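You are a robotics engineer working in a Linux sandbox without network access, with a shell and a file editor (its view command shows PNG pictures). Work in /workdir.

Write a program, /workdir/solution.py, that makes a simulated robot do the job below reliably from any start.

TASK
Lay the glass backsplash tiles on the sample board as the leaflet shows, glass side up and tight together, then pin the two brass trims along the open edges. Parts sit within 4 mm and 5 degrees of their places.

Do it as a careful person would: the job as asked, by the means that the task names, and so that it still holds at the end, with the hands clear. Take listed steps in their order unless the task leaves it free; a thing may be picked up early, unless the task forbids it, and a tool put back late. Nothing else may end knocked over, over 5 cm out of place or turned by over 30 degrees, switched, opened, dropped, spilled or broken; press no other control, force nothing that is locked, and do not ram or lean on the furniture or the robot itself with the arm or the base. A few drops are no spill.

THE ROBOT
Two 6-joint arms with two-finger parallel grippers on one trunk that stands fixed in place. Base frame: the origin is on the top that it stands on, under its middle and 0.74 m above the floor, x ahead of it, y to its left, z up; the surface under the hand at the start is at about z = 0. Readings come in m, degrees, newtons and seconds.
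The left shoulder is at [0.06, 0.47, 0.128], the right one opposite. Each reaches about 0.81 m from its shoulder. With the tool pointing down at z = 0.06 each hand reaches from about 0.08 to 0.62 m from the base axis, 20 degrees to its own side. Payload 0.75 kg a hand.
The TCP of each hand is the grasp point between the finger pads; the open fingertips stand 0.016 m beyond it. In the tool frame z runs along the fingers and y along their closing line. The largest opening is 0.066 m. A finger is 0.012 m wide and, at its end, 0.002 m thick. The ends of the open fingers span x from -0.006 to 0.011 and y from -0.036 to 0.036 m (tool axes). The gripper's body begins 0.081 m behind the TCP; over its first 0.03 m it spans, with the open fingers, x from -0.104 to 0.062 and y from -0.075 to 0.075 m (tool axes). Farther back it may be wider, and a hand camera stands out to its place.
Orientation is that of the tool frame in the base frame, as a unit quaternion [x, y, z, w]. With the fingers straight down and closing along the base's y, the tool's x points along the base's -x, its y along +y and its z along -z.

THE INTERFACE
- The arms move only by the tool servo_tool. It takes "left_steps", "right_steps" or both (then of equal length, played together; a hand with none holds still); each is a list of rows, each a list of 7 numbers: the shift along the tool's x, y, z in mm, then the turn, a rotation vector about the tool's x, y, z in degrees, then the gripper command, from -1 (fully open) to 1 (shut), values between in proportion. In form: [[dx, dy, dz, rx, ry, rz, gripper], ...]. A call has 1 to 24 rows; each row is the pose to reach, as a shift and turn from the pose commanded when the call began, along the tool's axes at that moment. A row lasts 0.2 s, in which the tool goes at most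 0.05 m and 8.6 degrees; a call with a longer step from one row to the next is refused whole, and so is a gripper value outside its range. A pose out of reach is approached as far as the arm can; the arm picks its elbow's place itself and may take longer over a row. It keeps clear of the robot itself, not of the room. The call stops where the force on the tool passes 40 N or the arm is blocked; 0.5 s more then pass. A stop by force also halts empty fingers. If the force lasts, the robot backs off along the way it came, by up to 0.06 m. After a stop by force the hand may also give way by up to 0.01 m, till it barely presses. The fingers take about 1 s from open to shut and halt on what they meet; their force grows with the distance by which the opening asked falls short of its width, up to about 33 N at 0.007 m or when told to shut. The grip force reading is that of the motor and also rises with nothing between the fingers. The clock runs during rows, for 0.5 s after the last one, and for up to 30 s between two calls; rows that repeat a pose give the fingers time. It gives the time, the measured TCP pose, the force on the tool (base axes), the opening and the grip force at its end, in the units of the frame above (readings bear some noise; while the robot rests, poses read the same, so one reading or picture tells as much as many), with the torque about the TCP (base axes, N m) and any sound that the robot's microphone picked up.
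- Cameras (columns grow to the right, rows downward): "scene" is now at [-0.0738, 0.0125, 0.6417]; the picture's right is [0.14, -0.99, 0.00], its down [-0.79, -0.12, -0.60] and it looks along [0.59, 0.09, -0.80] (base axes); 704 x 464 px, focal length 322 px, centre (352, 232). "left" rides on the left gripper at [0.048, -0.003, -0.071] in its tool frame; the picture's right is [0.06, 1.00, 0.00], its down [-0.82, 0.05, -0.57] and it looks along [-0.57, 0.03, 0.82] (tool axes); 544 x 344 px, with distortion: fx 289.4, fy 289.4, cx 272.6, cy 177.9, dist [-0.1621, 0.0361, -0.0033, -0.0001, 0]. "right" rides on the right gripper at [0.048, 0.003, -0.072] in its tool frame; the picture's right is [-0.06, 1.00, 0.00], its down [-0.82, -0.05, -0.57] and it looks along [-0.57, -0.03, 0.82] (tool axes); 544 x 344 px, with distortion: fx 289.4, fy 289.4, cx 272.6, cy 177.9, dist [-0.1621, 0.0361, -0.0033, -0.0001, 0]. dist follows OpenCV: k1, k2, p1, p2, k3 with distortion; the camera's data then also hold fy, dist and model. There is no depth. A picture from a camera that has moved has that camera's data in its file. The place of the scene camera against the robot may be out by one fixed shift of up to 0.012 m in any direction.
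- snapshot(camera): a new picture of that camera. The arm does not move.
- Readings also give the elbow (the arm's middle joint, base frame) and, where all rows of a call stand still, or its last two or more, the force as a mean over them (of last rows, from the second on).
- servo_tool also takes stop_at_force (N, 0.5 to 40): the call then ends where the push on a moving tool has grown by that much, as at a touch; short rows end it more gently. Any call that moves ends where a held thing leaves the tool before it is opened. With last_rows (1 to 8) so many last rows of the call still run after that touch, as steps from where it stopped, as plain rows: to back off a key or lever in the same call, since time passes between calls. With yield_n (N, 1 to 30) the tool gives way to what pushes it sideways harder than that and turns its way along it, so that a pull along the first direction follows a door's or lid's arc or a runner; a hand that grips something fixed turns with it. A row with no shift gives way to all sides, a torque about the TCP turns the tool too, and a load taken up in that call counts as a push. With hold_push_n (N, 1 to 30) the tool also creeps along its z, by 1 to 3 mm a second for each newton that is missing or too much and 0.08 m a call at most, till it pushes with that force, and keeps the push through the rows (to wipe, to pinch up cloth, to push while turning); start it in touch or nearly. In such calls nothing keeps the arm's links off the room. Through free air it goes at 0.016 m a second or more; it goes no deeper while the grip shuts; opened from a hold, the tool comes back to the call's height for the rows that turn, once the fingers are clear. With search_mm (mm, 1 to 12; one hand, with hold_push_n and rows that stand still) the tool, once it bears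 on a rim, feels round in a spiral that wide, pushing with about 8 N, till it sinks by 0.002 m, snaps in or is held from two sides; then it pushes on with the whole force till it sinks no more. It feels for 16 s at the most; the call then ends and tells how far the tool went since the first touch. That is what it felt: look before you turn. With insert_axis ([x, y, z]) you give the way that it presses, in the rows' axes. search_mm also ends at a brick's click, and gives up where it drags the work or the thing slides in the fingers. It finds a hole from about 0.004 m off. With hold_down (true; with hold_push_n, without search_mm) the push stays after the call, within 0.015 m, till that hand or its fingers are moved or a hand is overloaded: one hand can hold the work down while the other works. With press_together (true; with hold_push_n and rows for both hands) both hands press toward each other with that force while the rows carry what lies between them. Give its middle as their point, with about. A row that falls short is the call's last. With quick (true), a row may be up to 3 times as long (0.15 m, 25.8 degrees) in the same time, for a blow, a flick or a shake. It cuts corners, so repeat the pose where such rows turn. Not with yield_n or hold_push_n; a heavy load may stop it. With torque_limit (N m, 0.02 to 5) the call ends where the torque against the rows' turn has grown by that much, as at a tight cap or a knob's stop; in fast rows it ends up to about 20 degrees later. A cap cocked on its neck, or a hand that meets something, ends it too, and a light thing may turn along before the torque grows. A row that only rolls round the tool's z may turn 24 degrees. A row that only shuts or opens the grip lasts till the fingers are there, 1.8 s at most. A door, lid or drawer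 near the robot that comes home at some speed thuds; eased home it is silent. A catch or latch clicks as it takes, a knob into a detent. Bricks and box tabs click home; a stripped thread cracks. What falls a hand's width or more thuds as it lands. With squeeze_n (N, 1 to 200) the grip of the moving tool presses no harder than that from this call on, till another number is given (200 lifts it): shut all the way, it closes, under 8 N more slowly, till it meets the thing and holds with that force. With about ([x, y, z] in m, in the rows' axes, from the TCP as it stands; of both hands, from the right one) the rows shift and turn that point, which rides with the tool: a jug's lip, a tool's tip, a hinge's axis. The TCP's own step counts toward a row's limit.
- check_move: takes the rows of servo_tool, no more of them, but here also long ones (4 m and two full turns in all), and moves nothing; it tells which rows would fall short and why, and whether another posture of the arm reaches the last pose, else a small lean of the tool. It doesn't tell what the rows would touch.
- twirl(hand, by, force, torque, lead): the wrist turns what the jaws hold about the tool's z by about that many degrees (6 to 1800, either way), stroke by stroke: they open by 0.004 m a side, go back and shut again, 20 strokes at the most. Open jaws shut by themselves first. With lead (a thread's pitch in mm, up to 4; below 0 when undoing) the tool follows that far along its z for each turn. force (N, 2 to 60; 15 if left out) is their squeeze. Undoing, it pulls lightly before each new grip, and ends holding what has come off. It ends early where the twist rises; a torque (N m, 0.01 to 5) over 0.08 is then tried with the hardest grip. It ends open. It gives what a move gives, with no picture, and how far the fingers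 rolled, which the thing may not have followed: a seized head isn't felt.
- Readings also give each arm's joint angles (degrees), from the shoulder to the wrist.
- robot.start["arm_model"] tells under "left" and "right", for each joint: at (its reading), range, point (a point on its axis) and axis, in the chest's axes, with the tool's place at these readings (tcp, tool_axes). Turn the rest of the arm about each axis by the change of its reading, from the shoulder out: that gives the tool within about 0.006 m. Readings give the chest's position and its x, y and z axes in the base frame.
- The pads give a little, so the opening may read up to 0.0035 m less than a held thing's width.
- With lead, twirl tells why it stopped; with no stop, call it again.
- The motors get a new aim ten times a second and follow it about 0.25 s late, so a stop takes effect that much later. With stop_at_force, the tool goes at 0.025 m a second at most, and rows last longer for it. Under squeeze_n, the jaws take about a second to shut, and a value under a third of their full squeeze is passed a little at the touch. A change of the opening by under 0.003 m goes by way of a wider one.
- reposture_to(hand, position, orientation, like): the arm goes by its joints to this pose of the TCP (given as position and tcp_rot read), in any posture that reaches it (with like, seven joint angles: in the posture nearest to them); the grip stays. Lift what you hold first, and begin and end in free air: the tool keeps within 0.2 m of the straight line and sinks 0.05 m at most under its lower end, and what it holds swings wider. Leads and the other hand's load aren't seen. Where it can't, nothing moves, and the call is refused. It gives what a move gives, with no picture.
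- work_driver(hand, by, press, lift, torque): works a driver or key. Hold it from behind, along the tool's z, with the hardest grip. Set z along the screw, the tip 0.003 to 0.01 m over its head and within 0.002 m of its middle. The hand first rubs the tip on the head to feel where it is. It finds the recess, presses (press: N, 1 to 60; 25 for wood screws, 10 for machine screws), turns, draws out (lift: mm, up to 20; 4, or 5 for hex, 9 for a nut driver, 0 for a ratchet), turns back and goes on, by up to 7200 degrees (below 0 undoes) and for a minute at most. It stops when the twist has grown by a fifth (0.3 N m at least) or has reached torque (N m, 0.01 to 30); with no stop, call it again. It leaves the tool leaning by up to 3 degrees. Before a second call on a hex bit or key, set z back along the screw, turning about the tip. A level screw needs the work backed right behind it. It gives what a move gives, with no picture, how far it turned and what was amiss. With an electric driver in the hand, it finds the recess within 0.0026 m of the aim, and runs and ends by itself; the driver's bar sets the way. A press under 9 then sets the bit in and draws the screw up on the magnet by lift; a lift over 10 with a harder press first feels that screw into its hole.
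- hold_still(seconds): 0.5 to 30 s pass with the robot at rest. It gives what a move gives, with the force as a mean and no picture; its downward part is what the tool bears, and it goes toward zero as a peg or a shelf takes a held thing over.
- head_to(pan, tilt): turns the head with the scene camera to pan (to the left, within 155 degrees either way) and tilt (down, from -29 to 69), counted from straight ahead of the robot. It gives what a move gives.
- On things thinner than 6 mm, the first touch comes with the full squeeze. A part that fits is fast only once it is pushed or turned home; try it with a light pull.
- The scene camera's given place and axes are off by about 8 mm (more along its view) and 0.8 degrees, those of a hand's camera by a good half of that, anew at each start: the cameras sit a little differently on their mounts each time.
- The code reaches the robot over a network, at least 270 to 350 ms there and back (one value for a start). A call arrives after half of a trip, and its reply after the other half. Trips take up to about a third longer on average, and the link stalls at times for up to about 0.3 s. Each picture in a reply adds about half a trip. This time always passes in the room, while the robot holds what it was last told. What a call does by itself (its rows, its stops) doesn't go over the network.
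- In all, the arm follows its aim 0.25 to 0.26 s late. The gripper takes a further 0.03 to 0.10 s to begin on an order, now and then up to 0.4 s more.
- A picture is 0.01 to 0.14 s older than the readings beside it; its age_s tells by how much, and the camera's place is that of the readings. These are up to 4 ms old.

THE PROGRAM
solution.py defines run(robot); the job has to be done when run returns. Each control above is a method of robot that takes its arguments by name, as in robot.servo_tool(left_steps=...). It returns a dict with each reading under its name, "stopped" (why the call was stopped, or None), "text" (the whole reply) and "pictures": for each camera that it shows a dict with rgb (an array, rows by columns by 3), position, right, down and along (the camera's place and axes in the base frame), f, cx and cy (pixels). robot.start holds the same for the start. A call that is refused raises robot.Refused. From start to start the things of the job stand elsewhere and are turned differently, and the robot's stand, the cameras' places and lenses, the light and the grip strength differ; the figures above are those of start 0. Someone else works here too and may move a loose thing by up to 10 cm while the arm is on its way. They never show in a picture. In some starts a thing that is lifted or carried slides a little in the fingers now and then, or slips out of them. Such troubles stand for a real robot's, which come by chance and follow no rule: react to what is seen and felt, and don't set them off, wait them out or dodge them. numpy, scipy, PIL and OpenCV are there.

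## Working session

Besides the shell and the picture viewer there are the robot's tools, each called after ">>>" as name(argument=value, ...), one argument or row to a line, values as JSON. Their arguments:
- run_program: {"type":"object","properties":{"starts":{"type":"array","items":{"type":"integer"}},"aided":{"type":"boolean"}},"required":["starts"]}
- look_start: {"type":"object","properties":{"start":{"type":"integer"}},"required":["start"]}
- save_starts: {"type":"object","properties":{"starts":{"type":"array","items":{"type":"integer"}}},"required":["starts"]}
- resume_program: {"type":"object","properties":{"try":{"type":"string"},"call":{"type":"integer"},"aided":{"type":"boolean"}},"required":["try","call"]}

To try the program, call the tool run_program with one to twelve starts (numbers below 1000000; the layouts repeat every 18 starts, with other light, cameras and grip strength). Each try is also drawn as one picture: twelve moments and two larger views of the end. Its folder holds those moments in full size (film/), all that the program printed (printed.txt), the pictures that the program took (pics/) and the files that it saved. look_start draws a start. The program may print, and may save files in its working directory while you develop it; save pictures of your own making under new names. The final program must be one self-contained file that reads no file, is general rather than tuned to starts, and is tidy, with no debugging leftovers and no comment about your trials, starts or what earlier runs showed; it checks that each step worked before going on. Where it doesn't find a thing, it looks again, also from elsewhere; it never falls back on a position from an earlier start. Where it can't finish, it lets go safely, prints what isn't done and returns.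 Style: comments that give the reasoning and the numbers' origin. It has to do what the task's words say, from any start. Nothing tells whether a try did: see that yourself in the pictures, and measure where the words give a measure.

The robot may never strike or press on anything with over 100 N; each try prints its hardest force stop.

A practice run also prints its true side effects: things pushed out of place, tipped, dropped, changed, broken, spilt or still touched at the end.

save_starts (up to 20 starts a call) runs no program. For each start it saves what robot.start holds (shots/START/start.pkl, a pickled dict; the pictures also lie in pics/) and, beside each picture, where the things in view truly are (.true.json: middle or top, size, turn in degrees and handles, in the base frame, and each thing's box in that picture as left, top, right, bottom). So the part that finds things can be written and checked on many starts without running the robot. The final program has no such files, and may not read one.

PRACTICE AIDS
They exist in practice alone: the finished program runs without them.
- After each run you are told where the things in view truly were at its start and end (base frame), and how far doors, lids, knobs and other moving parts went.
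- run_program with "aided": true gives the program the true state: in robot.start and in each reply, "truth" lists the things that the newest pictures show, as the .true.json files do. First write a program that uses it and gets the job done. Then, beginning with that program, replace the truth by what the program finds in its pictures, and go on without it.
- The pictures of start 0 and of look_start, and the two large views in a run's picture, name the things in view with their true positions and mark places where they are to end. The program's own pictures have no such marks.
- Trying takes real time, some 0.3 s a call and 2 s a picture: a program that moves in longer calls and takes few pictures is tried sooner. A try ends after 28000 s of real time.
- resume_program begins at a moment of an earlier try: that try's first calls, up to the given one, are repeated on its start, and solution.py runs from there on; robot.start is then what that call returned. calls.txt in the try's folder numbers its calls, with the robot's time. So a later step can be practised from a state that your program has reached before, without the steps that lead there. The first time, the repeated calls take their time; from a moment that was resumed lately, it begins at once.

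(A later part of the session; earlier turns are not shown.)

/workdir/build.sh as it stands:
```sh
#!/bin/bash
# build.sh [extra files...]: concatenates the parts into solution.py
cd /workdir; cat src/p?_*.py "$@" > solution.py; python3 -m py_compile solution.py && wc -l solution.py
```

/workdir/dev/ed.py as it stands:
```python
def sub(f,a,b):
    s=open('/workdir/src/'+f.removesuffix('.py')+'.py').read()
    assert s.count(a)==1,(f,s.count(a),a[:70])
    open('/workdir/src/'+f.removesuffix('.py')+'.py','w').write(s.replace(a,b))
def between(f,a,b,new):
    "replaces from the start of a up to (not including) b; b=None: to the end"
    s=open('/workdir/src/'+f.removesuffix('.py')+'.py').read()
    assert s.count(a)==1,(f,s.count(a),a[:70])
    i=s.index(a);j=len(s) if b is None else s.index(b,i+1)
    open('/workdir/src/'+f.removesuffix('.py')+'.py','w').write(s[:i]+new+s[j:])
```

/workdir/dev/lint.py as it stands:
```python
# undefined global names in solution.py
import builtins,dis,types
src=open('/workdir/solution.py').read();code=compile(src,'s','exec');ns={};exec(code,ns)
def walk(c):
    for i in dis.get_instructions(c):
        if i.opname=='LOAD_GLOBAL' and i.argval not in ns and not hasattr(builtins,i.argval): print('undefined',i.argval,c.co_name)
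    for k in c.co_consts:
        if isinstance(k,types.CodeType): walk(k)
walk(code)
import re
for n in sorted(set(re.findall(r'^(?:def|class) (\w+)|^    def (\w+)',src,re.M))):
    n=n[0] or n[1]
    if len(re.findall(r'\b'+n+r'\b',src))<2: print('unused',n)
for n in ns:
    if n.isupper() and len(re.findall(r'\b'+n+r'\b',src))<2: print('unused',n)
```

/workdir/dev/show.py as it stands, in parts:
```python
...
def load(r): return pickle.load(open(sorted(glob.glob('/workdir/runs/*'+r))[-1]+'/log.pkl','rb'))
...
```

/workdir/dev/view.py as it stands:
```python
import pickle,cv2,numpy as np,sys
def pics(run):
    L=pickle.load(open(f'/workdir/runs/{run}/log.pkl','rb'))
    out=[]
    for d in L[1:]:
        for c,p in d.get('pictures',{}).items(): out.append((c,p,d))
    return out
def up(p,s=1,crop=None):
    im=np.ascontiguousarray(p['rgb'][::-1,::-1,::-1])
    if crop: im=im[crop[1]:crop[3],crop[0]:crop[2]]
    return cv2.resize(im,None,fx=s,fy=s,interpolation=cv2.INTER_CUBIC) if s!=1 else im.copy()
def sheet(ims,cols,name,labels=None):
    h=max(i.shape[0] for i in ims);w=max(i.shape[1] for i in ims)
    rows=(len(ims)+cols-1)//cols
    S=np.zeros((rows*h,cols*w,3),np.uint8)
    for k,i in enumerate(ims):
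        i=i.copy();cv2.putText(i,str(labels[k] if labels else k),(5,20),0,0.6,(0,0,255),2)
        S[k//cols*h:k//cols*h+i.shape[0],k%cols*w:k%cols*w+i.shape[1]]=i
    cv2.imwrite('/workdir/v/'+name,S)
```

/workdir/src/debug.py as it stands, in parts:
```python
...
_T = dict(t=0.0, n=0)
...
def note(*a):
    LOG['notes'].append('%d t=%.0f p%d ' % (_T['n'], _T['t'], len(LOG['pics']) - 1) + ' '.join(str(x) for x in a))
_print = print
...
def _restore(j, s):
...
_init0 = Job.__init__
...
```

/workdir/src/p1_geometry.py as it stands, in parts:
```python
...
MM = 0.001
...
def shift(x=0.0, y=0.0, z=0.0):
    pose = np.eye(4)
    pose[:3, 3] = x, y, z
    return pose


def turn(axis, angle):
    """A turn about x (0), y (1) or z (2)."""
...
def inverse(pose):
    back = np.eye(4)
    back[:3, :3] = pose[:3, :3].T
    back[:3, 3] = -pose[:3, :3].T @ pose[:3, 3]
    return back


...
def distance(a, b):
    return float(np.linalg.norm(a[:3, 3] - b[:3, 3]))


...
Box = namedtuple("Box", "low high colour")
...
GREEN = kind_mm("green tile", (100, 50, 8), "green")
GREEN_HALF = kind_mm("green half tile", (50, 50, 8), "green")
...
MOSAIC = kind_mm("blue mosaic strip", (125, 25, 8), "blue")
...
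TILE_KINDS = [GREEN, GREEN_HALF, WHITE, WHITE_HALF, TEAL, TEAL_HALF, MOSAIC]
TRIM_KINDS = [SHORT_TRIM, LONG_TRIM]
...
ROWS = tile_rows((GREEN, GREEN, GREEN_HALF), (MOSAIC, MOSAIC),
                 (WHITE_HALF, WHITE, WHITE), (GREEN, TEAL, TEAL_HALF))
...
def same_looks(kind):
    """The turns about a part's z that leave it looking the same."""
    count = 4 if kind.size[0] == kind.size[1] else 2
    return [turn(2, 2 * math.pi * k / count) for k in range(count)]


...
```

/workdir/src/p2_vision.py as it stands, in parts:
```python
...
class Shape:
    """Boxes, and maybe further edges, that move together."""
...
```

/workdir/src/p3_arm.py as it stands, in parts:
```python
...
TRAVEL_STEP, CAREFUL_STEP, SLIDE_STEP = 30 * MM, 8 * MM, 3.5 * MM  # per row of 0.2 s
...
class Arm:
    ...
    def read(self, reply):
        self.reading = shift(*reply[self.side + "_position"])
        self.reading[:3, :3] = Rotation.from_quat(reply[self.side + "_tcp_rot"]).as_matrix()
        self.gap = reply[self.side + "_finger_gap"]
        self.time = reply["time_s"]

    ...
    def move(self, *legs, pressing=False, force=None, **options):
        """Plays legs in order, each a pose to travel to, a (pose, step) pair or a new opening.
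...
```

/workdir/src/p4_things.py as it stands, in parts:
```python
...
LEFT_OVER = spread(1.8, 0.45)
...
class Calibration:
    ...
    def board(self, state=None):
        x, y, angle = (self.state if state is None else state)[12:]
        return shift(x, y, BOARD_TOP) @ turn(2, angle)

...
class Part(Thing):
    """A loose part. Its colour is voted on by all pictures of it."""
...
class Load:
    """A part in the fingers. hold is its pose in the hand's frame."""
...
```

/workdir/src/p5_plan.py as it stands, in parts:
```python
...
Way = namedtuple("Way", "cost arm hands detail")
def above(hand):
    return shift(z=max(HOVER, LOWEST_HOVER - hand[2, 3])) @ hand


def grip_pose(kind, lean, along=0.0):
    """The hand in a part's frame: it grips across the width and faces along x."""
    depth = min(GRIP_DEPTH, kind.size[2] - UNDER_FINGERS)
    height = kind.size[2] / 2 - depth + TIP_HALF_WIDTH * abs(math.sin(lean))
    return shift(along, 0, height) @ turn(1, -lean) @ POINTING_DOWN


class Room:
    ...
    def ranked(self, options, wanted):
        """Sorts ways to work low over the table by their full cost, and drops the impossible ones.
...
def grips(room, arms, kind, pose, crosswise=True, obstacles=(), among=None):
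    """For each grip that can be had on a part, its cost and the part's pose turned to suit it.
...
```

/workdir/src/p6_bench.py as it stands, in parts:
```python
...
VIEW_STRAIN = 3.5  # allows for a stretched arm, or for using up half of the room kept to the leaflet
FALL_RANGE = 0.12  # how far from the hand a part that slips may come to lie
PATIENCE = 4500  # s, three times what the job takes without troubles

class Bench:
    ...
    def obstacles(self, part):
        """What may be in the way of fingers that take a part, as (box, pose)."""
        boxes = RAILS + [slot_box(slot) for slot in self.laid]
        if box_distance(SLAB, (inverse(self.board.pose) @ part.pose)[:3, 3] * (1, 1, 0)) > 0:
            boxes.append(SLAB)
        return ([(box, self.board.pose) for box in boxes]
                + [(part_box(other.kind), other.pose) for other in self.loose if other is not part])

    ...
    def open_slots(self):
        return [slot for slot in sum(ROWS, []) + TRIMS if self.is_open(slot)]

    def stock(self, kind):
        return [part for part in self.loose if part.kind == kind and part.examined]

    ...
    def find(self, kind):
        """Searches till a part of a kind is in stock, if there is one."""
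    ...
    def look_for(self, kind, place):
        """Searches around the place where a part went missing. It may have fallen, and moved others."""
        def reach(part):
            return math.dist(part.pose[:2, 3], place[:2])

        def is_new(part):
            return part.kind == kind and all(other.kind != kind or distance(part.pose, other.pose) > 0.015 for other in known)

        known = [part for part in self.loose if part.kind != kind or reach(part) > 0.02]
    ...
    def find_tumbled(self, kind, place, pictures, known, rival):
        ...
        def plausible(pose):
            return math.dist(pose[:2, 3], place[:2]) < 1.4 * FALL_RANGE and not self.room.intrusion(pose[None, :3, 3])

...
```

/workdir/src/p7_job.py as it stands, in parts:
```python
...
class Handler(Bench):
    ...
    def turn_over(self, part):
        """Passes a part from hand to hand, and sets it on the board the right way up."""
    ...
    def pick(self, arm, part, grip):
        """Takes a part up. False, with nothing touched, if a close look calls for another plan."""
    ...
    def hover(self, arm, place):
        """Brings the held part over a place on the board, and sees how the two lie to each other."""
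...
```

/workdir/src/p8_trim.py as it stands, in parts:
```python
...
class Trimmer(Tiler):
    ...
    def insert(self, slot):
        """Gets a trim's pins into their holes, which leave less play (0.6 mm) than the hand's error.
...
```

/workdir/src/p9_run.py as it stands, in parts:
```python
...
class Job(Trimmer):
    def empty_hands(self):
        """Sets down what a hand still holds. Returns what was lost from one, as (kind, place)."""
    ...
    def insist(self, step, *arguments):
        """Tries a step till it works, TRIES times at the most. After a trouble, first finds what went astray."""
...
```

```bash
cd /workdir && for s in 0 12 2 5 7 1 10; do echo start $s; grep -n "DROP" runs/025_start$s/notes.txt | cut -c1-110 | head -9; done; sed -n 100,106p runs/025_start0/calls.txt | cut -c1-150; cat dev/x_drag.py | head -30
```

```text
start 0
7:65 t=174 p26 DROP green tile row 13 of 23 [431. 275.  65.]
17:103 t=261 p36 DROP green tile row 17 of 24 [437. 127.  63.]
start 12
12:89 t=228 p31 DROP green tile row 17 of 24 [329. 184.  64.]
start 2
7:64 t=176 p26 DROP green tile row 8 of 16 [458. 146.  64.]
21:129 t=365 p43 DROP green half tile row 6 of 15 [335.  94.  64.]
start 5
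14:94 t=251 p32 DROP green tile row 18 of 24 [414.  76.  61.]
25:141 t=373 p45 DROP green half tile row 9 of 17 [420.  63.  60.]
37:201 t=550 p63 DROP blue mosaic strip row 3 of 12 [285. -72.  68.]
start 7
7:64 t=173 p26 DROP green tile row 12 of 17 [220. 129.  63.]
18:116 t=308 p40 DROP green tile row 4 of 16 [425. 283.  68.]
29:165 t=426 p54 DROP green half tile row 4 of 10 [390. 152.  66.]
41:234 t=561 p68 DROP blue mosaic strip row 7 of 15 [258.  41.  64.]
51:303 t=723 p87 DROP blue mosaic strip row 7 of 11 [212.   1.  66.]
71:419 t=944 p110 DROP white tile row 12 of 17 [278.  61.  61.]
80:458 t=1033 p120 DROP white tile row 4 of 29 [ 424. -163.  185.]
93:524 t=1169 p133 DROP green tile row 9 of 19 [237. -46.  65.]
102:589 t=1269 p143 DROP teal tile row 19 of 34 [328. 151.  60.]
start 1
7:65 t=169 p26 DROP green tile row 6 of 27 [428. 428.  70.]
18:119 t=304 p41 DROP green tile row 1 of 13 [273. -43.  71.]
start 10
7:64 t=171 p26 DROP green tile row 12 of 28 [477. 264.  64.]
20:120 t=314 p40 DROP green tile row 9 of 19 [501. 137.  62.]
43:214 t=566 p63 DROP blue mosaic strip row 6 of 10 [315.  -5.  64.]
54:265 t=693 p76 DROP blue mosaic strip row 22 of 35 [437. -71. 101.]
65:315 t=813 p88 DROP white half tile row 4 of 14 [401. 220.  65.]
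86:385 t=974 p110 DROP white tile row 23 of 27 [408.  69.  60.]
100:452 t=1154 p130 DROP white tile row 6 of 10 [412. -35.  66.]
128:559 t=1380 p156 DROP teal tile row 7 of 19 [345. 192.  62.]
137:598 t=1468 p167 DROP teal half tile row 4 of 19 [476. 177.  63.]
100 251.0 s servo_tool
101 253.0 s servo_tool
102 255.7 s servo_tool
103 261.3 s servo_tool
104 262.4 s servo_tool
105 264.9 s servo_tool
106 265.2 s snapshot
MAX_CALLS = 200
def _tr(j, arm, name, near):
    arm.picture(); T = [t for t in _T['truth'] if t['name'] == name]
    t = min(T, key=lambda t: math.dist(t['centre'][:2], near[:2])); return t
def _work(self):
    arm = self.arm('left')
    part = min(self.stock(GREEN), key=lambda p: -p.pose[1, 3] + p.pose[0, 3])
    G = grips(self.room, [arm], part.kind, part.pose, obstacles=self.obstacles(part)); g = min(G, key=lambda g: G[g][0]); part.pose = G[g][1]
    self.pick(arm, part, grip_pose(part.kind, g.lean, g.along))
    for where, P in (('table', shift(0.36, 0.35, 0.004)), ('board', shift(0.35, 0.11, 0.024))):
        goal = shift(z=-1.5 * MM) @ P @ inverse(arm.load.hold)
        self.go(arm, above(goal)); arm.move((goal, CAREFUL_STEP), pressing=True); part = self.let_go(arm, 12 * MM)
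        for k, (force, gap) in enumerate(((2, 2), (4, 2), (8, 2), (4, 28))):
            part.follow(self.look(arm, above(part.pose @ grip_pose(GREEN, 0))), part_shape(GREEN), PART_SLACK)
            t0 = _tr(self, arm, 'green tile', part.pose[:3, 3])
            hand = part.pose @ shift(z=TILE_GRIP) @ grip_pose(GREEN, 0)
            d = shift(0, (-1) ** k * 25 * MM)
            arm.move(gap * MM, shift(z=12 * MM) @ hand)
            arm.move((hand, SLIDE_STEP), force=np.array([0, 0, -force]))
            j0 = arm.joints; path = arm.line(arm.solve(hand), d @ hand, 2 * MM); rows = []
            for a, b in zip([arm.solve(hand)] + path, path):
                lag = JOINT_LAG + JOINT_LAG_PER_METRE * np.linalg.norm(hand[:3, 3] - shoulder(arm.side))
                rows.append((arm._tool(b + lag * np.clip((b - a) / (0.04 * DEG), -1, 1) + arm.give(b, np.array([0, 0, -force]))), arm.opening))
            h0 = arm.hand; arm.play(rows + rows[-1:] * 2); h1 = arm.hand
            arm.move((above(arm.hand), CAREFUL_STEP))
            t1 = _tr(self, arm, 'green tile', part.pose[:3, 3])
            _print(where, force, gap, 'hand', (h1 - h0)[:3, 3] * 1e3, 'dz0 %.1f' % ((h0 - hand)[2, 3] * 1e3), 'tile', np.subtract(t1['centre'], t0['centre']) * 1e3, t1['yaw'] - t0['yaw'])
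            part.pose = shift(*np.subtract(t1['centre'], t0['centre'])) @ part.pose
        self.pick(arm, part, grip_pose(GREEN, 0))
Job.work = _work
```

```bash
cd /workdir && export OMP_NUM_THREADS=1 && cat > dev/x_after.py <<'E'
# resumes a stress run right after one of its drops, and does the next SLOTS slots
MAX_CALLS, MAX_CPU, SLOTS = 260, 300, 1
def _init(self, robot):
    _init0(self, robot); _T['job'] = self; K = {k.name: k for k in TILE_KINDS + TRIM_KINDS}
    at = list(robot.start['left_position']) + list(robot.start['right_position'])
    for f in sorted(_gl.glob('/workdir/runs/*/notes.txt'), reverse=True):
        for line in open(f):
            m = re.match(r'(\d+) t=(\d+) p(\d+) DROP (.*) row', line)
            if not m or abs(int(m[2]) - robot.start['time_s']) > 0.03 * int(m[2]) + 3: continue
            L = _pk.load(open(f.replace('notes.txt', 'log.pkl'), 'rb')); n = int(m[1]); c = next(c for c in L['calls'] if c['n'] == n)
            if not np.allclose(list(c['reply']['left_position']) + list(c['reply']['right_position']), at, atol=0.004): continue
            s = [s for s in L['saves'] if s['n'] < n][-1]; _restore(self, s); _T['n'] = n
            arm = self.arm('left' if 'left_steps' in c['args'] else 'right'); kind = K[m[4]]; P = L['pics'][int(m[3])]
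            self.board.pose = P['board']; self.parked.discard(arm.side)
            for a in self.arms: a.command, a.command_known, a.opening = a.reading, False, a.gap
            part = min((p for p in self.loose if p.kind == kind), key=lambda p: math.dist(p.pose[:3, 3], P['hand'][:3, 3]))
            self.loose.remove(part); arm.load = Load(part, P['hand']); _print('restored', f, line.strip()); return
    raise RuntimeError('no drop at %s' % robot.start['time_s'])
Job.__init__ = _init
def _work(self):
    for slot in self.open_slots()[:SLOTS]:
        self.insist(self.pin, slot) if slot.kind in TRIM_KINDS else self.insist(self.tile, slot, False)
Job.work = _work
Job.finish = lambda self: None
E
./build.sh src/debug.py dev/x_after.py && python3 dev/lint.py; grep -n "p15[34]" runs/025_start7/notes.txt | head
```

```text
2541 solution.py
unused __getattr__
110:625 t=1353 p153 pick True left teal half tile [541. 332.  26.] lean 23 gap 48.9
111:626 t=1357 p153 DROP teal half tile row 9 of 15 [406.  28.  63.]
112:629 t=1361 p154 locate_board [301.1  72.9  20.5   0.2   0.2   8. ]
```

>>> resume_program(
  try="025_start0",
  call=103,
  aided=true,
)

```text
start 0: the program ran to its end; ended at 257 s after 0 calls; force stops 0; side effects: none; picture: runs/027_start0/film.png
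truly, at the start (base frame, m): sample board middle [0.367, 0.111, 0.017], turned -79.0 degrees; green tile middle [0.601, 0.578, 0.026], turned -88.0 degrees; green tile middle [0.521, 0.576, 0.026], turned -88.0 degrees; green half tile middle [0.524, 0.456, 0.026], turned -88.0 degrees; blue mosaic strip middle [0.367, -0.155, 0.026], turned -88.0 degrees; blue mosaic strip middle [0.422, -0.154, 0.026], turned -88.0 degrees; white half tile middle [0.444, 0.453, 0.026], turned -88.0 degrees; white tile middle [0.487, -0.149, 0.026], turned -88.0 degrees; white tile middle [0.441, 0.573, 0.026], turned -88.0 degrees; green tile middle [0.302, -0.154, 0.026], turned -88.0 degrees; teal tile middle [0.361, 0.571, 0.026], turned -88.0 degrees; teal half tile middle [0.604, 0.458, 0.026], turned -88.0 degrees; short brass trim middle [0.339, -0.294, 0.026], turned -23.0 degrees; long brass trim middle [0.345, -0.397, 0.012], turned 174.0 degrees; trim board middle [0.388, -0.207, 0.015], turned -88.0 degrees; tile board middle [0.492, 0.53, 0.011], turned -88.0 degrees
truly, at the end (base frame, m): sample board middle [0.367, 0.111, 0.017], turned -79.0 degrees; green tile middle [0.501, 0.23, 0.004], turned 106.0 degrees; green tile middle [0.517, 0.574, 0.026], turned -88.0 degrees; green half tile middle [0.524, 0.456, 0.026], turned -88.0 degrees; blue mosaic strip middle [0.367, -0.155, 0.026], turned -88.0 degrees; blue mosaic strip middle [0.422, -0.154, 0.026], turned -88.0 degrees; white half tile middle [0.444, 0.453, 0.026], turned -88.0 degrees; white tile middle [0.487, -0.149, 0.026], turned -88.0 degrees; white tile middle [0.441, 0.573, 0.026], turned -88.0 degrees; green tile middle [0.302, -0.154, 0.026], turned -88.0 degrees; teal tile middle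 [0.361, 0.571, 0.026], turned -88.0 degrees; teal half tile middle [0.604, 0.458, 0.026], turned -88.0 degrees; short brass trim middle [0.339, -0.294, 0.026], turned -23.0 degrees; long brass trim middle [0.345, -0.397, 0.012], turned 174.0 degrees; leaflet middle [0.678, 0.165, 0.133], turned -91.0 degrees; trim board middle [0.388, -0.207, 0.015], turned -88.0 degrees
Traceback (most recent call last):
  File "solution.py", line 2499, in run
    try: _run(_Spy(robot))
         ~~~~^^^^^^^^^^^^^
  File "solution.py", line 2366, in run
    job = Job(robot)
  File "solution.py", line 2533, in _init
    part = min((p for p in self.loose if p.kind == kind), key=lambda p: math.dist(p.pose[:3, 3], P['hand'][:3, 3]))
ValueError: min() iterable argument is empty

calls 103 pics 0 sim s 234.1 cpu 1
```

```bash
cd /workdir && python3 - <<'E'
s=open('dev/x_after.py').read()
s=s.replace("""P['hand'][:3, 3]))
            self.loose.remove(part); arm.load""","""P['hand'][:3, 3]), default=None)
            if part and math.dist(part.pose[:2, 3], P['hand'][:2, 3]) < 0.06: self.loose.remove(part)
            part = Part(kind, P['hand'] @ inverse(grip_pose(kind, 0)), LEFT_OVER); arm.load""")
open('dev/x_after.py','w').write(s)
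E
./build.sh src/debug.py dev/x_after.py
```

```text
2542 solution.py
```

>>> resume_program(
  try="025_start0",
  call=103,
  aided=true,
)

```text
start 0: the program ran to its end; ended at 364 s after 45 calls; force stops 0; side effects: none; picture: runs/028_start0/film.png
truly, at the start (base frame, m): sample board middle [0.367, 0.111, 0.017], turned -79.0 degrees; green tile middle [0.601, 0.578, 0.026], turned -88.0 degrees; green tile middle [0.521, 0.576, 0.026], turned -88.0 degrees; green half tile middle [0.524, 0.456, 0.026], turned -88.0 degrees; blue mosaic strip middle [0.367, -0.155, 0.026], turned -88.0 degrees; blue mosaic strip middle [0.422, -0.154, 0.026], turned -88.0 degrees; white half tile middle [0.444, 0.453, 0.026], turned -88.0 degrees; white tile middle [0.487, -0.149, 0.026], turned -88.0 degrees; white tile middle [0.441, 0.573, 0.026], turned -88.0 degrees; green tile middle [0.302, -0.154, 0.026], turned -88.0 degrees; teal tile middle [0.361, 0.571, 0.026], turned -88.0 degrees; teal half tile middle [0.604, 0.458, 0.026], turned -88.0 degrees; short brass trim middle [0.339, -0.294, 0.026], turned -23.0 degrees; long brass trim middle [0.345, -0.397, 0.012], turned 174.0 degrees; trim board middle [0.388, -0.207, 0.015], turned -88.0 degrees; tile board middle [0.492, 0.53, 0.011], turned -88.0 degrees
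truly, at the end (base frame, m): sample board middle [0.367, 0.111, 0.017], turned -79.0 degrees; green tile middle [0.505, 0.238, 0.004], turned 99.0 degrees; green half tile middle [0.524, 0.456, 0.026], turned -88.0 degrees; blue mosaic strip middle [0.367, -0.155, 0.026], turned -88.0 degrees; blue mosaic strip middle [0.422, -0.154, 0.026], turned -88.0 degrees; white half tile middle [0.444, 0.453, 0.026], turned -88.0 degrees; white tile middle [0.487, -0.149, 0.026], turned -88.0 degrees; white tile middle [0.441, 0.573, 0.026], turned -88.0 degrees; green tile middle [0.446, 0.112, 0.024], turned -79.0 degrees; teal tile middle [0.361, 0.571, 0.026], turned -88.0 degrees; teal half tile middle [0.604, 0.458, 0.026], turned -88.0 degrees; short brass trim middle [0.339, -0.294, 0.026], turned -23.0 degrees; long brass trim middle [0.345, -0.397, 0.012], turned 174.0 degrees; leaflet middle [0.678, 0.165, 0.133], turned -91.0 degrees; trim board middle [0.388, -0.207, 0.015], turned -88.0 degrees; round vase middle [0.65, -0.51, 0.095], turned 110.0 degrees
restored /workdir/runs/025_start0/notes.txt 103 t=261 p36 DROP green tile row 17 of 24 [437. 127.  63.]
calls 148 pics 12 sim s 363.1 cpu 15
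```

```bash
cd /workdir && cut -c1-260 runs/028_start0/notes.txt; export OMP_NUM_THREADS=1; timeout 100 python3 dev/show.py 028_start0 0:6 3 1
```

```text
108 t=266 p1 locate_board [362.3 109.2  19.6  -0.2  -0.3 -79.1]
110 t=270 p2 look_for white tile? [591 108  20] | green half ? [605 552  17] | short brass? [665 348  19] | white tile [436 569  31] | teal tile [356 571  25] | long brass ? [ 364 -306   16] | long brass  [ 341 -395    7] | green half  [515 455  34] | white ha
120 t=299 p5 pick True right green tile [ 297. -157.   27.] lean 0 gap 48.8
124 t=307 p6 lower [ 0.5 -0.6  0.2 -0.3 -0.2 -0.2]
125 t=310 p6 set_down [100. -90.   4.   0.  -0. 180.]
133 t=330 p8 pick True left green tile [294.  -4.  24.] lean 8 gap 48.9
137 t=338 p9 lower [ 1.   0.9  1.2  0.1 -0.4 -0.1]
146 t=361 p10 push green tile [0. 1. 0.] [  0. -14.   0.]
148 t=363 p11 inspect green tile [-0.2 -0.3  0.1 -0.  -0.   0.1]
148 t=363 p11 insist SAVE tile green tile
```

View /workdir/v/a.png

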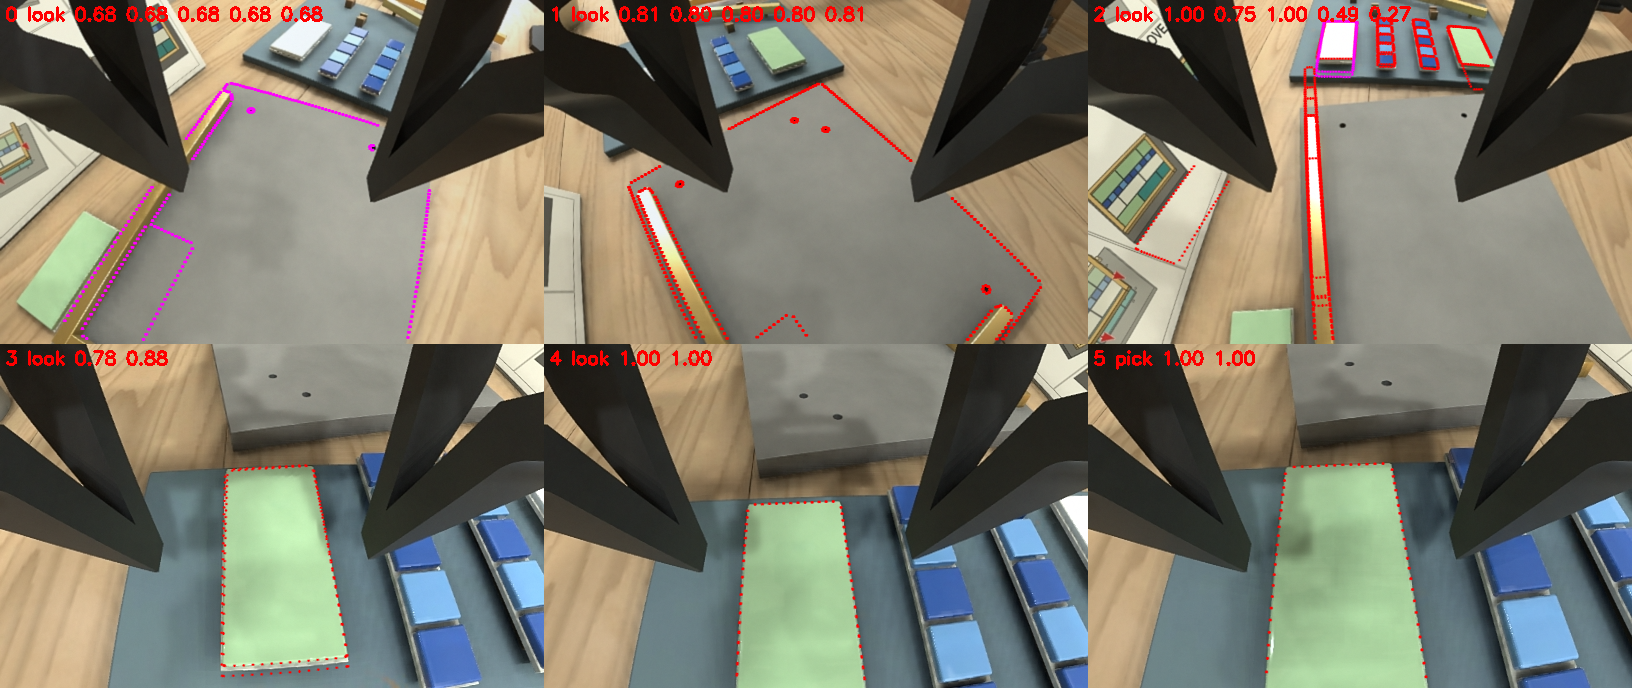

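```bash
cd /workdir && grep look_for runs/028_start0/notes.txt; grep -n "" runs/025_start0/notes.txt | sed -n 5,32p | cut -c1-700
```

```text
110 t=270 p2 look_for white tile? [591 108  20] | green half ? [605 552  17] | short brass? [665 348  19] | white tile [436 569  31] | teal tile [356 571  25] | long brass ? [ 364 -306   16] | long brass  [ 341 -395    7] | green half  [515 455  34] | white half  [439 453  30] | teal half t [597 457  30] | green tile [ 291 -172   18] | blue mosaic [ 360 -154   24] | blue mosaic [ 418 -153   23] | white tile [ 485 -149   23]
5:55 t=147 p24 insist SAVE survey 
6:63 t=166 p26 pick True left green tile [517. 574.  27.] lean 0 gap 48.8
7:65 t=174 p26 DROP green tile row 13 of 23 [431. 275.  65.]
8:68 t=178 p27 locate_board [362.1 109.9  20.    0.1  -0.3 -79.1]
9:70 t=182 p28 look_for white tile? [591 108  20] | green half ? [605 552  17] | short brass? [665 348  19] | white tile [436 569  31] | teal tile [356 571  25] | blue mosaic [ 418 -153   23] | white tile [ 485 -149   23] | long brass ? [ 364 -306   16] | blue mosaic [ 360 -154   24] | long brass  [ 341 -395    7] | green tile [447 328   6] | green half  [515 455  34] | white half  [439 453  30] | teal half t [597 457  30]
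10:78 t=200 p30 pick True left green tile [448. 329.   4.] lean 0 gap 48.9
11:82 t=209 p31 lower [1.8 1.4 1.4 0.2 0.  0. ]
12:91 t=232 p32 push green tile [0. 1. 0.] [  0. -14.   0.]
13:93 t=234 p33 inspect green tile [ 0.5  0.2 -0.4 -0.   0.   0. ]
14:93 t=234 p33 insist SAVE tile green tile
15:95 t=239 p34 examine green [605. 552.  17.] ->
16:102 t=256 p36 pick True left green tile [597. 576.  27.] lean 8 gap 48.8
17:103 t=261 p36 DROP green tile row 17 of 24 [437. 127.  63.]
18:106 t=265 p37 locate_board [361.7 109.2  19.9   0.3  -0.1 -79. ]
19:110 t=275 p39 look_for white tile? [591 108  20] | short brass? [665 348  19] | teal tile [356 571  25] | blue mosaic [ 418 -153   23] | long brass ? [ 364 -306   16] | blue mosaic [ 360 -154   24] | long brass  [ 341 -395    7] | green half  [515 455  34] | white half  [439 453  30] | white tile [436 569  31] | teal half t [597 457  30] | white tile [ 485 -149   23] | green tile [496 215   4]
20:115 t=294 p41 PRINT Trouble: the left fingers came down on something
21:122 t=319 p43 PRINT Trouble: the left fingers came down on something
22:129 t=346 p45 PRINT Trouble: the left fingers came down on something
23:135 t=366 p47 PRINT Trouble: the left fingers came down on something
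24:141 t=386 p49 PRINT Trouble: the left fingers came down on something
25:141 t=386 p49 PRINT FAILED after 2 drops, 1 laid: the left fingers came down on something
26:149 t=403 p51 pick True left green half tile [519. 455.  27.] lean 0 gap 48.5
27:154 t=418 p52 lower [ 0.4  0.5  1.4  0.2 -0.3  0. ]
28:155 t=421 p52 set_down [-20.   0.   4.   0.   0.  30.]
29:163 t=439 p54 pick True right blue mosaic strip [ 417. -155.   26.] lean 0 gap 23.7
30:167 t=448 p55 lower [-1.2 -1.1  2.9 -0.2 -0.   0.4]
31:168 t=451 p55 set_down [ 100. -105.    4.    0.    0.  180.]
32:175 t=463 p57 pick True right blue mosaic strip [ 362. -157.   26.] lean 0 gap 23.9
```

```bash
cd /workdir && export OMP_NUM_THREADS=1 && python3 - <<'E'
import sys;sys.path.insert(0,'dev')
from ed import *
sub('p6_bench','''FALL_RANGE = 0.12  # how far from the hand a part that slips may come to lie
''','''# A part that slips mostly comes to lie within the first of these distances of the hand, and rolls to the second at most.
FALL_RANGE, ROLL_RANGE = 0.12, 0.17
''')
sub('p6_bench','''< 1.4 * FALL_RANGE and''','''< ROLL_RANGE and''')
sub('p6_bench','''            return part.kind == kind and all(other.kind != kind or distance(part.pose, other.pose) > 0.015 for other in known)
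''','''            return (part.kind == kind and reach(part) < ROLL_RANGE
                    and all(other.kind != kind or distance(part.pose, other.pose) > 0.015 for other in known))
''')
E
cat > dev/x_rec.py <<'E'
# stages hard cases on a state resumed after the survey
MAX_CALLS, MAX_CPU = 420, 500
def _take(self, kind):
    self.find(kind); part = self.stock(kind)[0]
    G = grips(self.room, self.arms, part.kind, part.pose, obstacles=self.obstacles(part)); g = min(G, key=lambda g: G[g][0]); part.pose = G[g][1]
    arm = self.arm(g.side); self.pick(arm, part, grip_pose(part.kind, g.lean, g.along)); return arm
def _drop_at(self, arm, spots):
    ways = self.room.ranked([Way(0, arm, [self.board.pose @ s @ t @ inverse(arm.load.hold)], s @ t) for s in spots for t in same_looks(GREEN)], 1)
    self.hover(arm, ways[0].detail); goal = self.board.pose @ ways[0].detail @ inverse(arm.load.hold)
    arm.move((goal, CAREFUL_STEP)); arm.reach(goal, MM); kind = arm.load.kind
    arm.move(arm.load.width + 6 * MM); arm.move((above(goal), CAREFUL_STEP)); arm.load = None
    note('DROPPED', kind.name); self.look_for(kind, goal[:3, 3])
def _work(self):
    arm = _take(self, GREEN)
    _drop_at(self, arm, [shift(-155 * MM - 29 * MM, 0, 20 * MM) @ turn(2, math.pi / 2), shift(155 * MM + 29 * MM, 0, 8 * MM) @ turn(2, math.pi / 2)])
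    self.insist(self.tile, ROWS[0][0], False)
    self.find(GREEN_HALF); part = self.stock(GREEN_HALF)[0]; part.pose = part.pose @ turn(0, math.pi)
    self.turn_over(part); part = self.loose.pop(); note('FLIPPED'); self.look_for(GREEN_HALF, part.pose[:3, 3])
    self.insist(self.fetch, GREEN_HALF, ROWS[0][2].place)
    self.empty_hands()
Job.work = _work
Job.finish = lambda self: None
E
./build.sh src/debug.py dev/x_rec.py
```

```text
2541 solution.py
```

>>> resume_program(
  try="025_start0",
  call=55,
  aided=true,
)

```text
start 0: the program ran to its end; ended at 271 s after 53 calls; force stops 0; side effects: none; picture: runs/029_start0/film.png
truly, at the start (base frame, m): sample board middle [0.367, 0.111, 0.017], turned -79.0 degrees; green tile middle [0.601, 0.578, 0.026], turned -88.0 degrees; green tile middle [0.521, 0.576, 0.026], turned -88.0 degrees; green half tile middle [0.524, 0.456, 0.026], turned -88.0 degrees; blue mosaic strip middle [0.367, -0.155, 0.026], turned -88.0 degrees; blue mosaic strip middle [0.422, -0.154, 0.026], turned -88.0 degrees; white half tile middle [0.444, 0.453, 0.026], turned -88.0 degrees; white tile middle [0.487, -0.149, 0.026], turned -88.0 degrees; white tile middle [0.441, 0.573, 0.026], turned -88.0 degrees; green tile middle [0.302, -0.154, 0.026], turned -88.0 degrees; teal tile middle [0.361, 0.571, 0.026], turned -88.0 degrees; teal half tile middle [0.604, 0.458, 0.026], turned -88.0 degrees; short brass trim middle [0.339, -0.294, 0.026], turned -23.0 degrees; long brass trim middle [0.345, -0.397, 0.012], turned 174.0 degrees; trim board middle [0.388, -0.207, 0.015], turned -88.0 degrees; tile board middle [0.492, 0.53, 0.011], turned -88.0 degrees
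truly, at the end (base frame, m): sample board middle [0.367, 0.111, 0.017], turned -79.0 degrees; green tile middle [0.601, 0.578, 0.026], turned -88.0 degrees; green tile middle [0.427, 0.209, 0.024], turned 101.0 degrees; green half tile middle [0.524, 0.456, 0.026], turned -88.0 degrees; blue mosaic strip middle [0.367, -0.155, 0.026], turned -88.0 degrees; blue mosaic strip middle [0.422, -0.154, 0.026], turned -88.0 degrees; white half tile middle [0.444, 0.453, 0.026], turned -88.0 degrees; white tile middle [0.487, -0.149, 0.026], turned -88.0 degrees; white tile middle [0.441, 0.573, 0.026], turned -88.0 degrees; green tile middle [0.302, -0.154, 0.026], turned -88.0 degrees; teal tile middle [0.361, 0.571, 0.026], turned -88.0 degrees; teal half tile middle [0.604, 0.458, 0.026], turned -88.0 degrees; short brass trim middle [0.339, -0.294, 0.026], turned -23.0 degrees; long brass trim middle [0.345, -0.397, 0.012], turned 174.0 degrees; tile board middle [0.492, 0.53, 0.011], turned -88.0 degrees; leaflet middle [0.678, 0.165, 0.133], turned -91.0 degrees
restored /workdir/runs/025_start0/saves.pkl survey 
t=270 Stopped, because the green half tile is no longer at [0.5 0.5 0. ]. Not in place: green tile, green half tile, blue mosaic strip, blue mosaic strip, white half tile, white tile, white tile, green tile, teal tile, teal half tile, short brass trim, long 
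calls 108 pics 14 sim s 270.5 cpu 18
```

```bash
cd /workdir && cut -c1-200 runs/029_start0/notes.txt; export OMP_NUM_THREADS=1; timeout 100 python3 dev/show.py 029_start0 2:14 4 0.75
```

```text
63 t=160 p1 pick True left green tile [517. 574.  27.] lean 0 gap 48.9
70 t=175 p2 DROPPED green tile
72 t=178 p3 locate_board [361.4 110.1  20.2   0.1  -0.1 -79.1]
74 t=181 p4 look_for white tile? [591 108  20] | green half ? [605 552  17] | teal half t [597 457  30] | short brass? [665 348  19] | green half  [515 455  34] | white tile [436 569  31] | teal tile 
82 t=202 p6 locate_board [362.3 110.   20.4  -0.1  -0.2 -79.2]
84 t=205 p7 look_for white tile? [591 108  20] | green half ? [605 552  17] | teal half t [597 457  30] | short brass? [665 348  19] | green half  [515 455  34] | white tile [436 569  31] | teal tile 
84 t=205 p7 drag left green tile [327. 291.   3.] by [-5. 24.  0.]
91 t=222 p9 pick True left green tile [325. 308.   4.] lean 0 gap 48.8
95 t=232 p10 lower [-0.   1.   0.9  0.2 -0.2 -0. ]
104 t=255 p11 push green tile [0. 1. 0.] [  0. -14.   0.]
106 t=257 p12 inspect green tile [ 0.4  0.2 -0.4 -0.   0.   0.1]
106 t=257 p12 insist SAVE tile green tile
106 t=257 p12 handover 2.6 left [ 0. -0.] [379.1  34.4 210.4] [ -30.3   29.1   93.2 -103.1   81.    82.3] [ 43.2  23.2  81.   64.3  52.7 -37. ]
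108 t=270 p13 PRINT Stopped, because the green half tile is no longer at [0.5 0.5 0. ]. Not in place: green tile, green half tile, blue mosaic strip, blue mosaic strip, white half tile, white tile, wh
```

View /workdir/v/a.png

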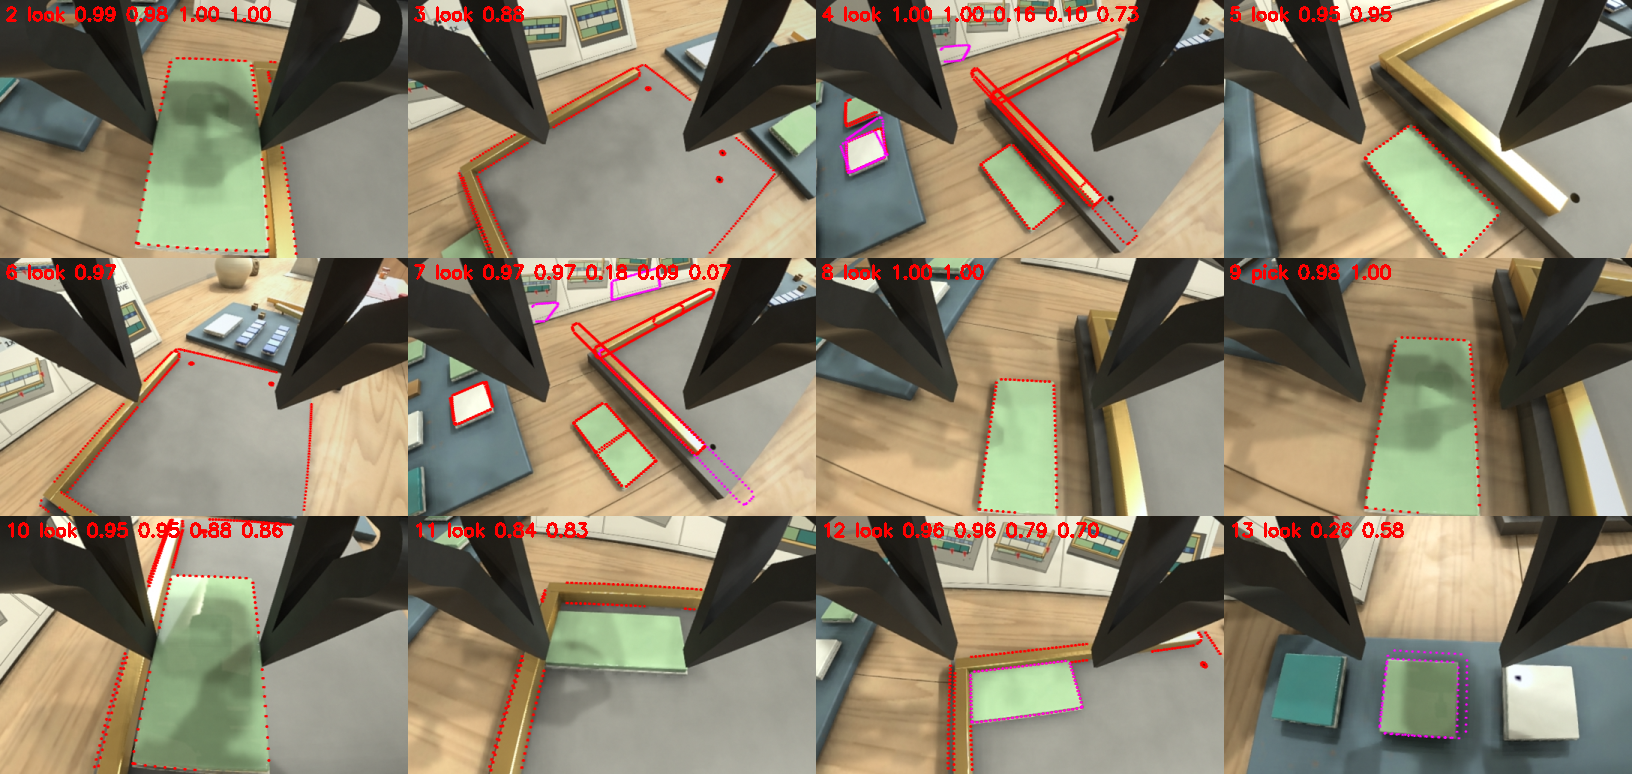

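```bash
cd /workdir && export OMP_NUM_THREADS=1 && python3 - <<'E'
s=open('dev/x_rec.py').read()
a=s.index('def _work');b=s.index('Job.work =')
s=s[:a]+'''def _flip(self, kind):
    global part_shape
    self.find(kind); part = self.stock(kind)[0]; part.pose = part.pose @ turn(0, math.pi); real = part_shape
    def mirrored(k):
        return Shape([Box(b.low * (1, 1, 0) - b.high * (0, 0, 1), b.high * (1, 1, 0) - b.low * (0, 0, 1), b.colour) for b in real(k).backed.boxes])
    part_shape = mirrored
    try: self.turn_over(part)
    finally: part_shape = real
    part = self.loose.pop(); note('FLIPPED'); self.look_for(kind, part.pose[:3, 3])
def _work(self):
    for kind, slot in ((GREEN_HALF, ROWS[0][2]), (MOSAIC, ROWS[1][0])):
        _flip(self, kind)
        self.insist(self.fetch, kind, slot.place)
        self.empty_hands()
'''+s[b:]
open('dev/x_rec.py','w').write(s)
E
./build.sh src/debug.py dev/x_rec.py
```

```text
2547 solution.py
```

>>> resume_program(
  try="025_start0",
  call=55,
  aided=true,
)

```text
start 0: the program ran to its end; ended at 594 s after 151 calls; force stops 0; side effects: none; picture: runs/030_start0/film.png
truly, at the start (base frame, m): sample board middle [0.367, 0.111, 0.017], turned -79.0 degrees; green tile middle [0.601, 0.578, 0.026], turned -88.0 degrees; green tile middle [0.521, 0.576, 0.026], turned -88.0 degrees; green half tile middle [0.524, 0.456, 0.026], turned -88.0 degrees; blue mosaic strip middle [0.367, -0.155, 0.026], turned -88.0 degrees; blue mosaic strip middle [0.422, -0.154, 0.026], turned -88.0 degrees; white half tile middle [0.444, 0.453, 0.026], turned -88.0 degrees; white tile middle [0.487, -0.149, 0.026], turned -88.0 degrees; white tile middle [0.441, 0.573, 0.026], turned -88.0 degrees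; green tile middle [0.302, -0.154, 0.026], turned -88.0 degrees; teal tile middle [0.361, 0.571, 0.026], turned -88.0 degrees; teal half tile middle [0.604, 0.458, 0.026], turned -88.0 degrees; short brass trim middle [0.339, -0.294, 0.026], turned -23.0 degrees; long brass trim middle [0.345, -0.397, 0.012], turned 174.0 degrees; trim board middle [0.388, -0.207, 0.015], turned -88.0 degrees; tile board middle [0.492, 0.53, 0.011], turned -88.0 degrees
truly, at the end (base frame, m): sample board middle [0.367, 0.111, 0.017], turned -79.0 degrees; green tile middle [0.521, 0.576, 0.026], turned -88.0 degrees; green half tile middle [0.422, 0.059, 0.024], turned 41.0 degrees; blue mosaic strip middle [0.367, -0.155, 0.026], turned -88.0 degrees; blue mosaic strip middle [0.363, 0.128, 0.024], turned -49.0 degrees; white half tile middle [0.444, 0.453, 0.026], turned -88.0 degrees; white tile middle [0.487, -0.149, 0.026], turned -88.0 degrees; white tile middle [0.441, 0.573, 0.026], turned -88.0 degrees; green tile middle [0.302, -0.154, 0.026], turned -88.0 degrees; teal tile middle [0.361, 0.571, 0.026], turned -88.0 degrees; short brass trim middle [0.339, -0.294, 0.026], turned -23.0 degrees; long brass trim middle [0.345, -0.397, 0.012], turned 174.0 degrees; leaflet middle [0.678, 0.165, 0.133], turned -91.0 degrees; trim board middle [0.388, -0.207, 0.015], turned -88.0 degrees; round vase middle [0.65, -0.51, 0.095], turned 110.0 degrees; tile board middle [0.492, 0.53, 0.011], turned -88.0 degrees
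restored /workdir/runs/025_start0/saves.pkl survey 
calls 206 pics 40 sim s 593.5 cpu 147
```

```bash
cd /workdir && cut -c1-170 runs/030_start0/notes.txt | grep -v look_for; export OMP_NUM_THREADS=1; timeout 100 python3 dev/show.py 030_start0 11:17,31:37 4 0.75
```

```text
55 t=147 p-1 handover 2.6 left [ 0. -0.] [379.1  34.4 210.4] [ -30.3   29.1   93.2 -103.1   81.    82.3] [ 43.2  23.2  81.   64.3  52.7 -37. ]
63 t=167 p1 pick True left green half tile [520. 455.  28.] lean 180 gap 48.7
80 t=210 p5 lower [-1.2  0.1  0.8 -0.1  0.2  0. ]
81 t=213 p5 set_down [120. -90.   4.   0.   0. -30.]
81 t=213 p5 turn_over SAVE turned
81 t=213 p5 FLIPPED
83 t=217 p6 locate_board [361.4 108.4  18.8  -0.3  -0.1 -79.2]
92 t=248 p10 find_tumbled green half tile (array([297., -23.,  22.]), 'tilt 179')
92 t=248 p10 handover 2.6 right [0. 0.] [418.4 101.7 219.8] [ 44.1  42.5  72.1 116.6  61.7 -42.8] [-24.1  13.  107.1 -97.8  58.6  38. ]
100 t=296 p12 pick True right green half tile [298. -24.  23.] lean 180 gap 48.5
117 t=340 p16 lower [ 1.4  0.6  1.1  0.  -0.3 -0.1]
118 t=343 p16 set_down [-40. -15.   4.   0.   0.  30.]
118 t=343 p16 turn_over SAVE turned
127 t=359 p18 pick True left green half tile [341. 144.  24.] lean 16 gap 48.4
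127 t=359 p18 insist hook failed 'Kind' object has no attribute 'kind'
131 t=367 p19 lower [ 1.2 -0.9  1.2 -0.1 -0.7 -0. ]
132 t=371 p19 set_down [60. 45.  4.  0.  0. 30.]
132 t=371 p19 handover 2.6 right [0. 0.] [418.4 101.7 219.8] [ 44.1  42.5  72.1 116.6  61.7 -42.8] [-24.1  13.  107.1 -97.8  58.6  38. ]
140 t=390 p21 pick True right blue mosaic strip [ 417. -155.   27.] lean 180 gap 23.7
154 t=428 p25 lower [ 2.3  0.2 -0.8  0.3  0.1 -0.1]
155 t=431 p25 set_down [-40. -15.   4.   0.   0.  30.]
155 t=431 p25 turn_over SAVE turned
155 t=431 p25 FLIPPED
157 t=434 p26 locate_board [361.8 109.7  20.1   0.1  -0.3 -79.1]
167 t=466 p30 find_tumbled blue mosaic strip (array([338., 146.,  23.]), 'tilt 176')
167 t=466 p30 handover 2.6 left [16. 16.] [379.1 -14.1 205.3] [-39.2  23.3  87.9 -78.9  57.8  56.4] [ 33.2  25.5  92.9  98.2  69.5 -76.3]
176 t=515 p32 pick True left blue mosaic strip [339. 145.  23.] lean 164 gap 23.6
191 t=553 p36 lower [ 0.9 -0.1  1.9  0.2 -0.4 -0.2]
192 t=556 p36 set_down [120. -60.   4.   0.   0.  60.]
192 t=556 p36 turn_over SAVE turned
201 t=580 p38 pick True left blue mosaic strip [326. -19.  25.] lean 16 gap 23.5
201 t=580 p38 insist hook failed 'Kind' object has no attribute 'kind'
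205 t=590 p39 lower [ 1.6 -0.7  1.3 -0.3 -0.4  0.1]
206 t=594 p39 set_down [-20.   0.   4.   0.   0.  30.]
```

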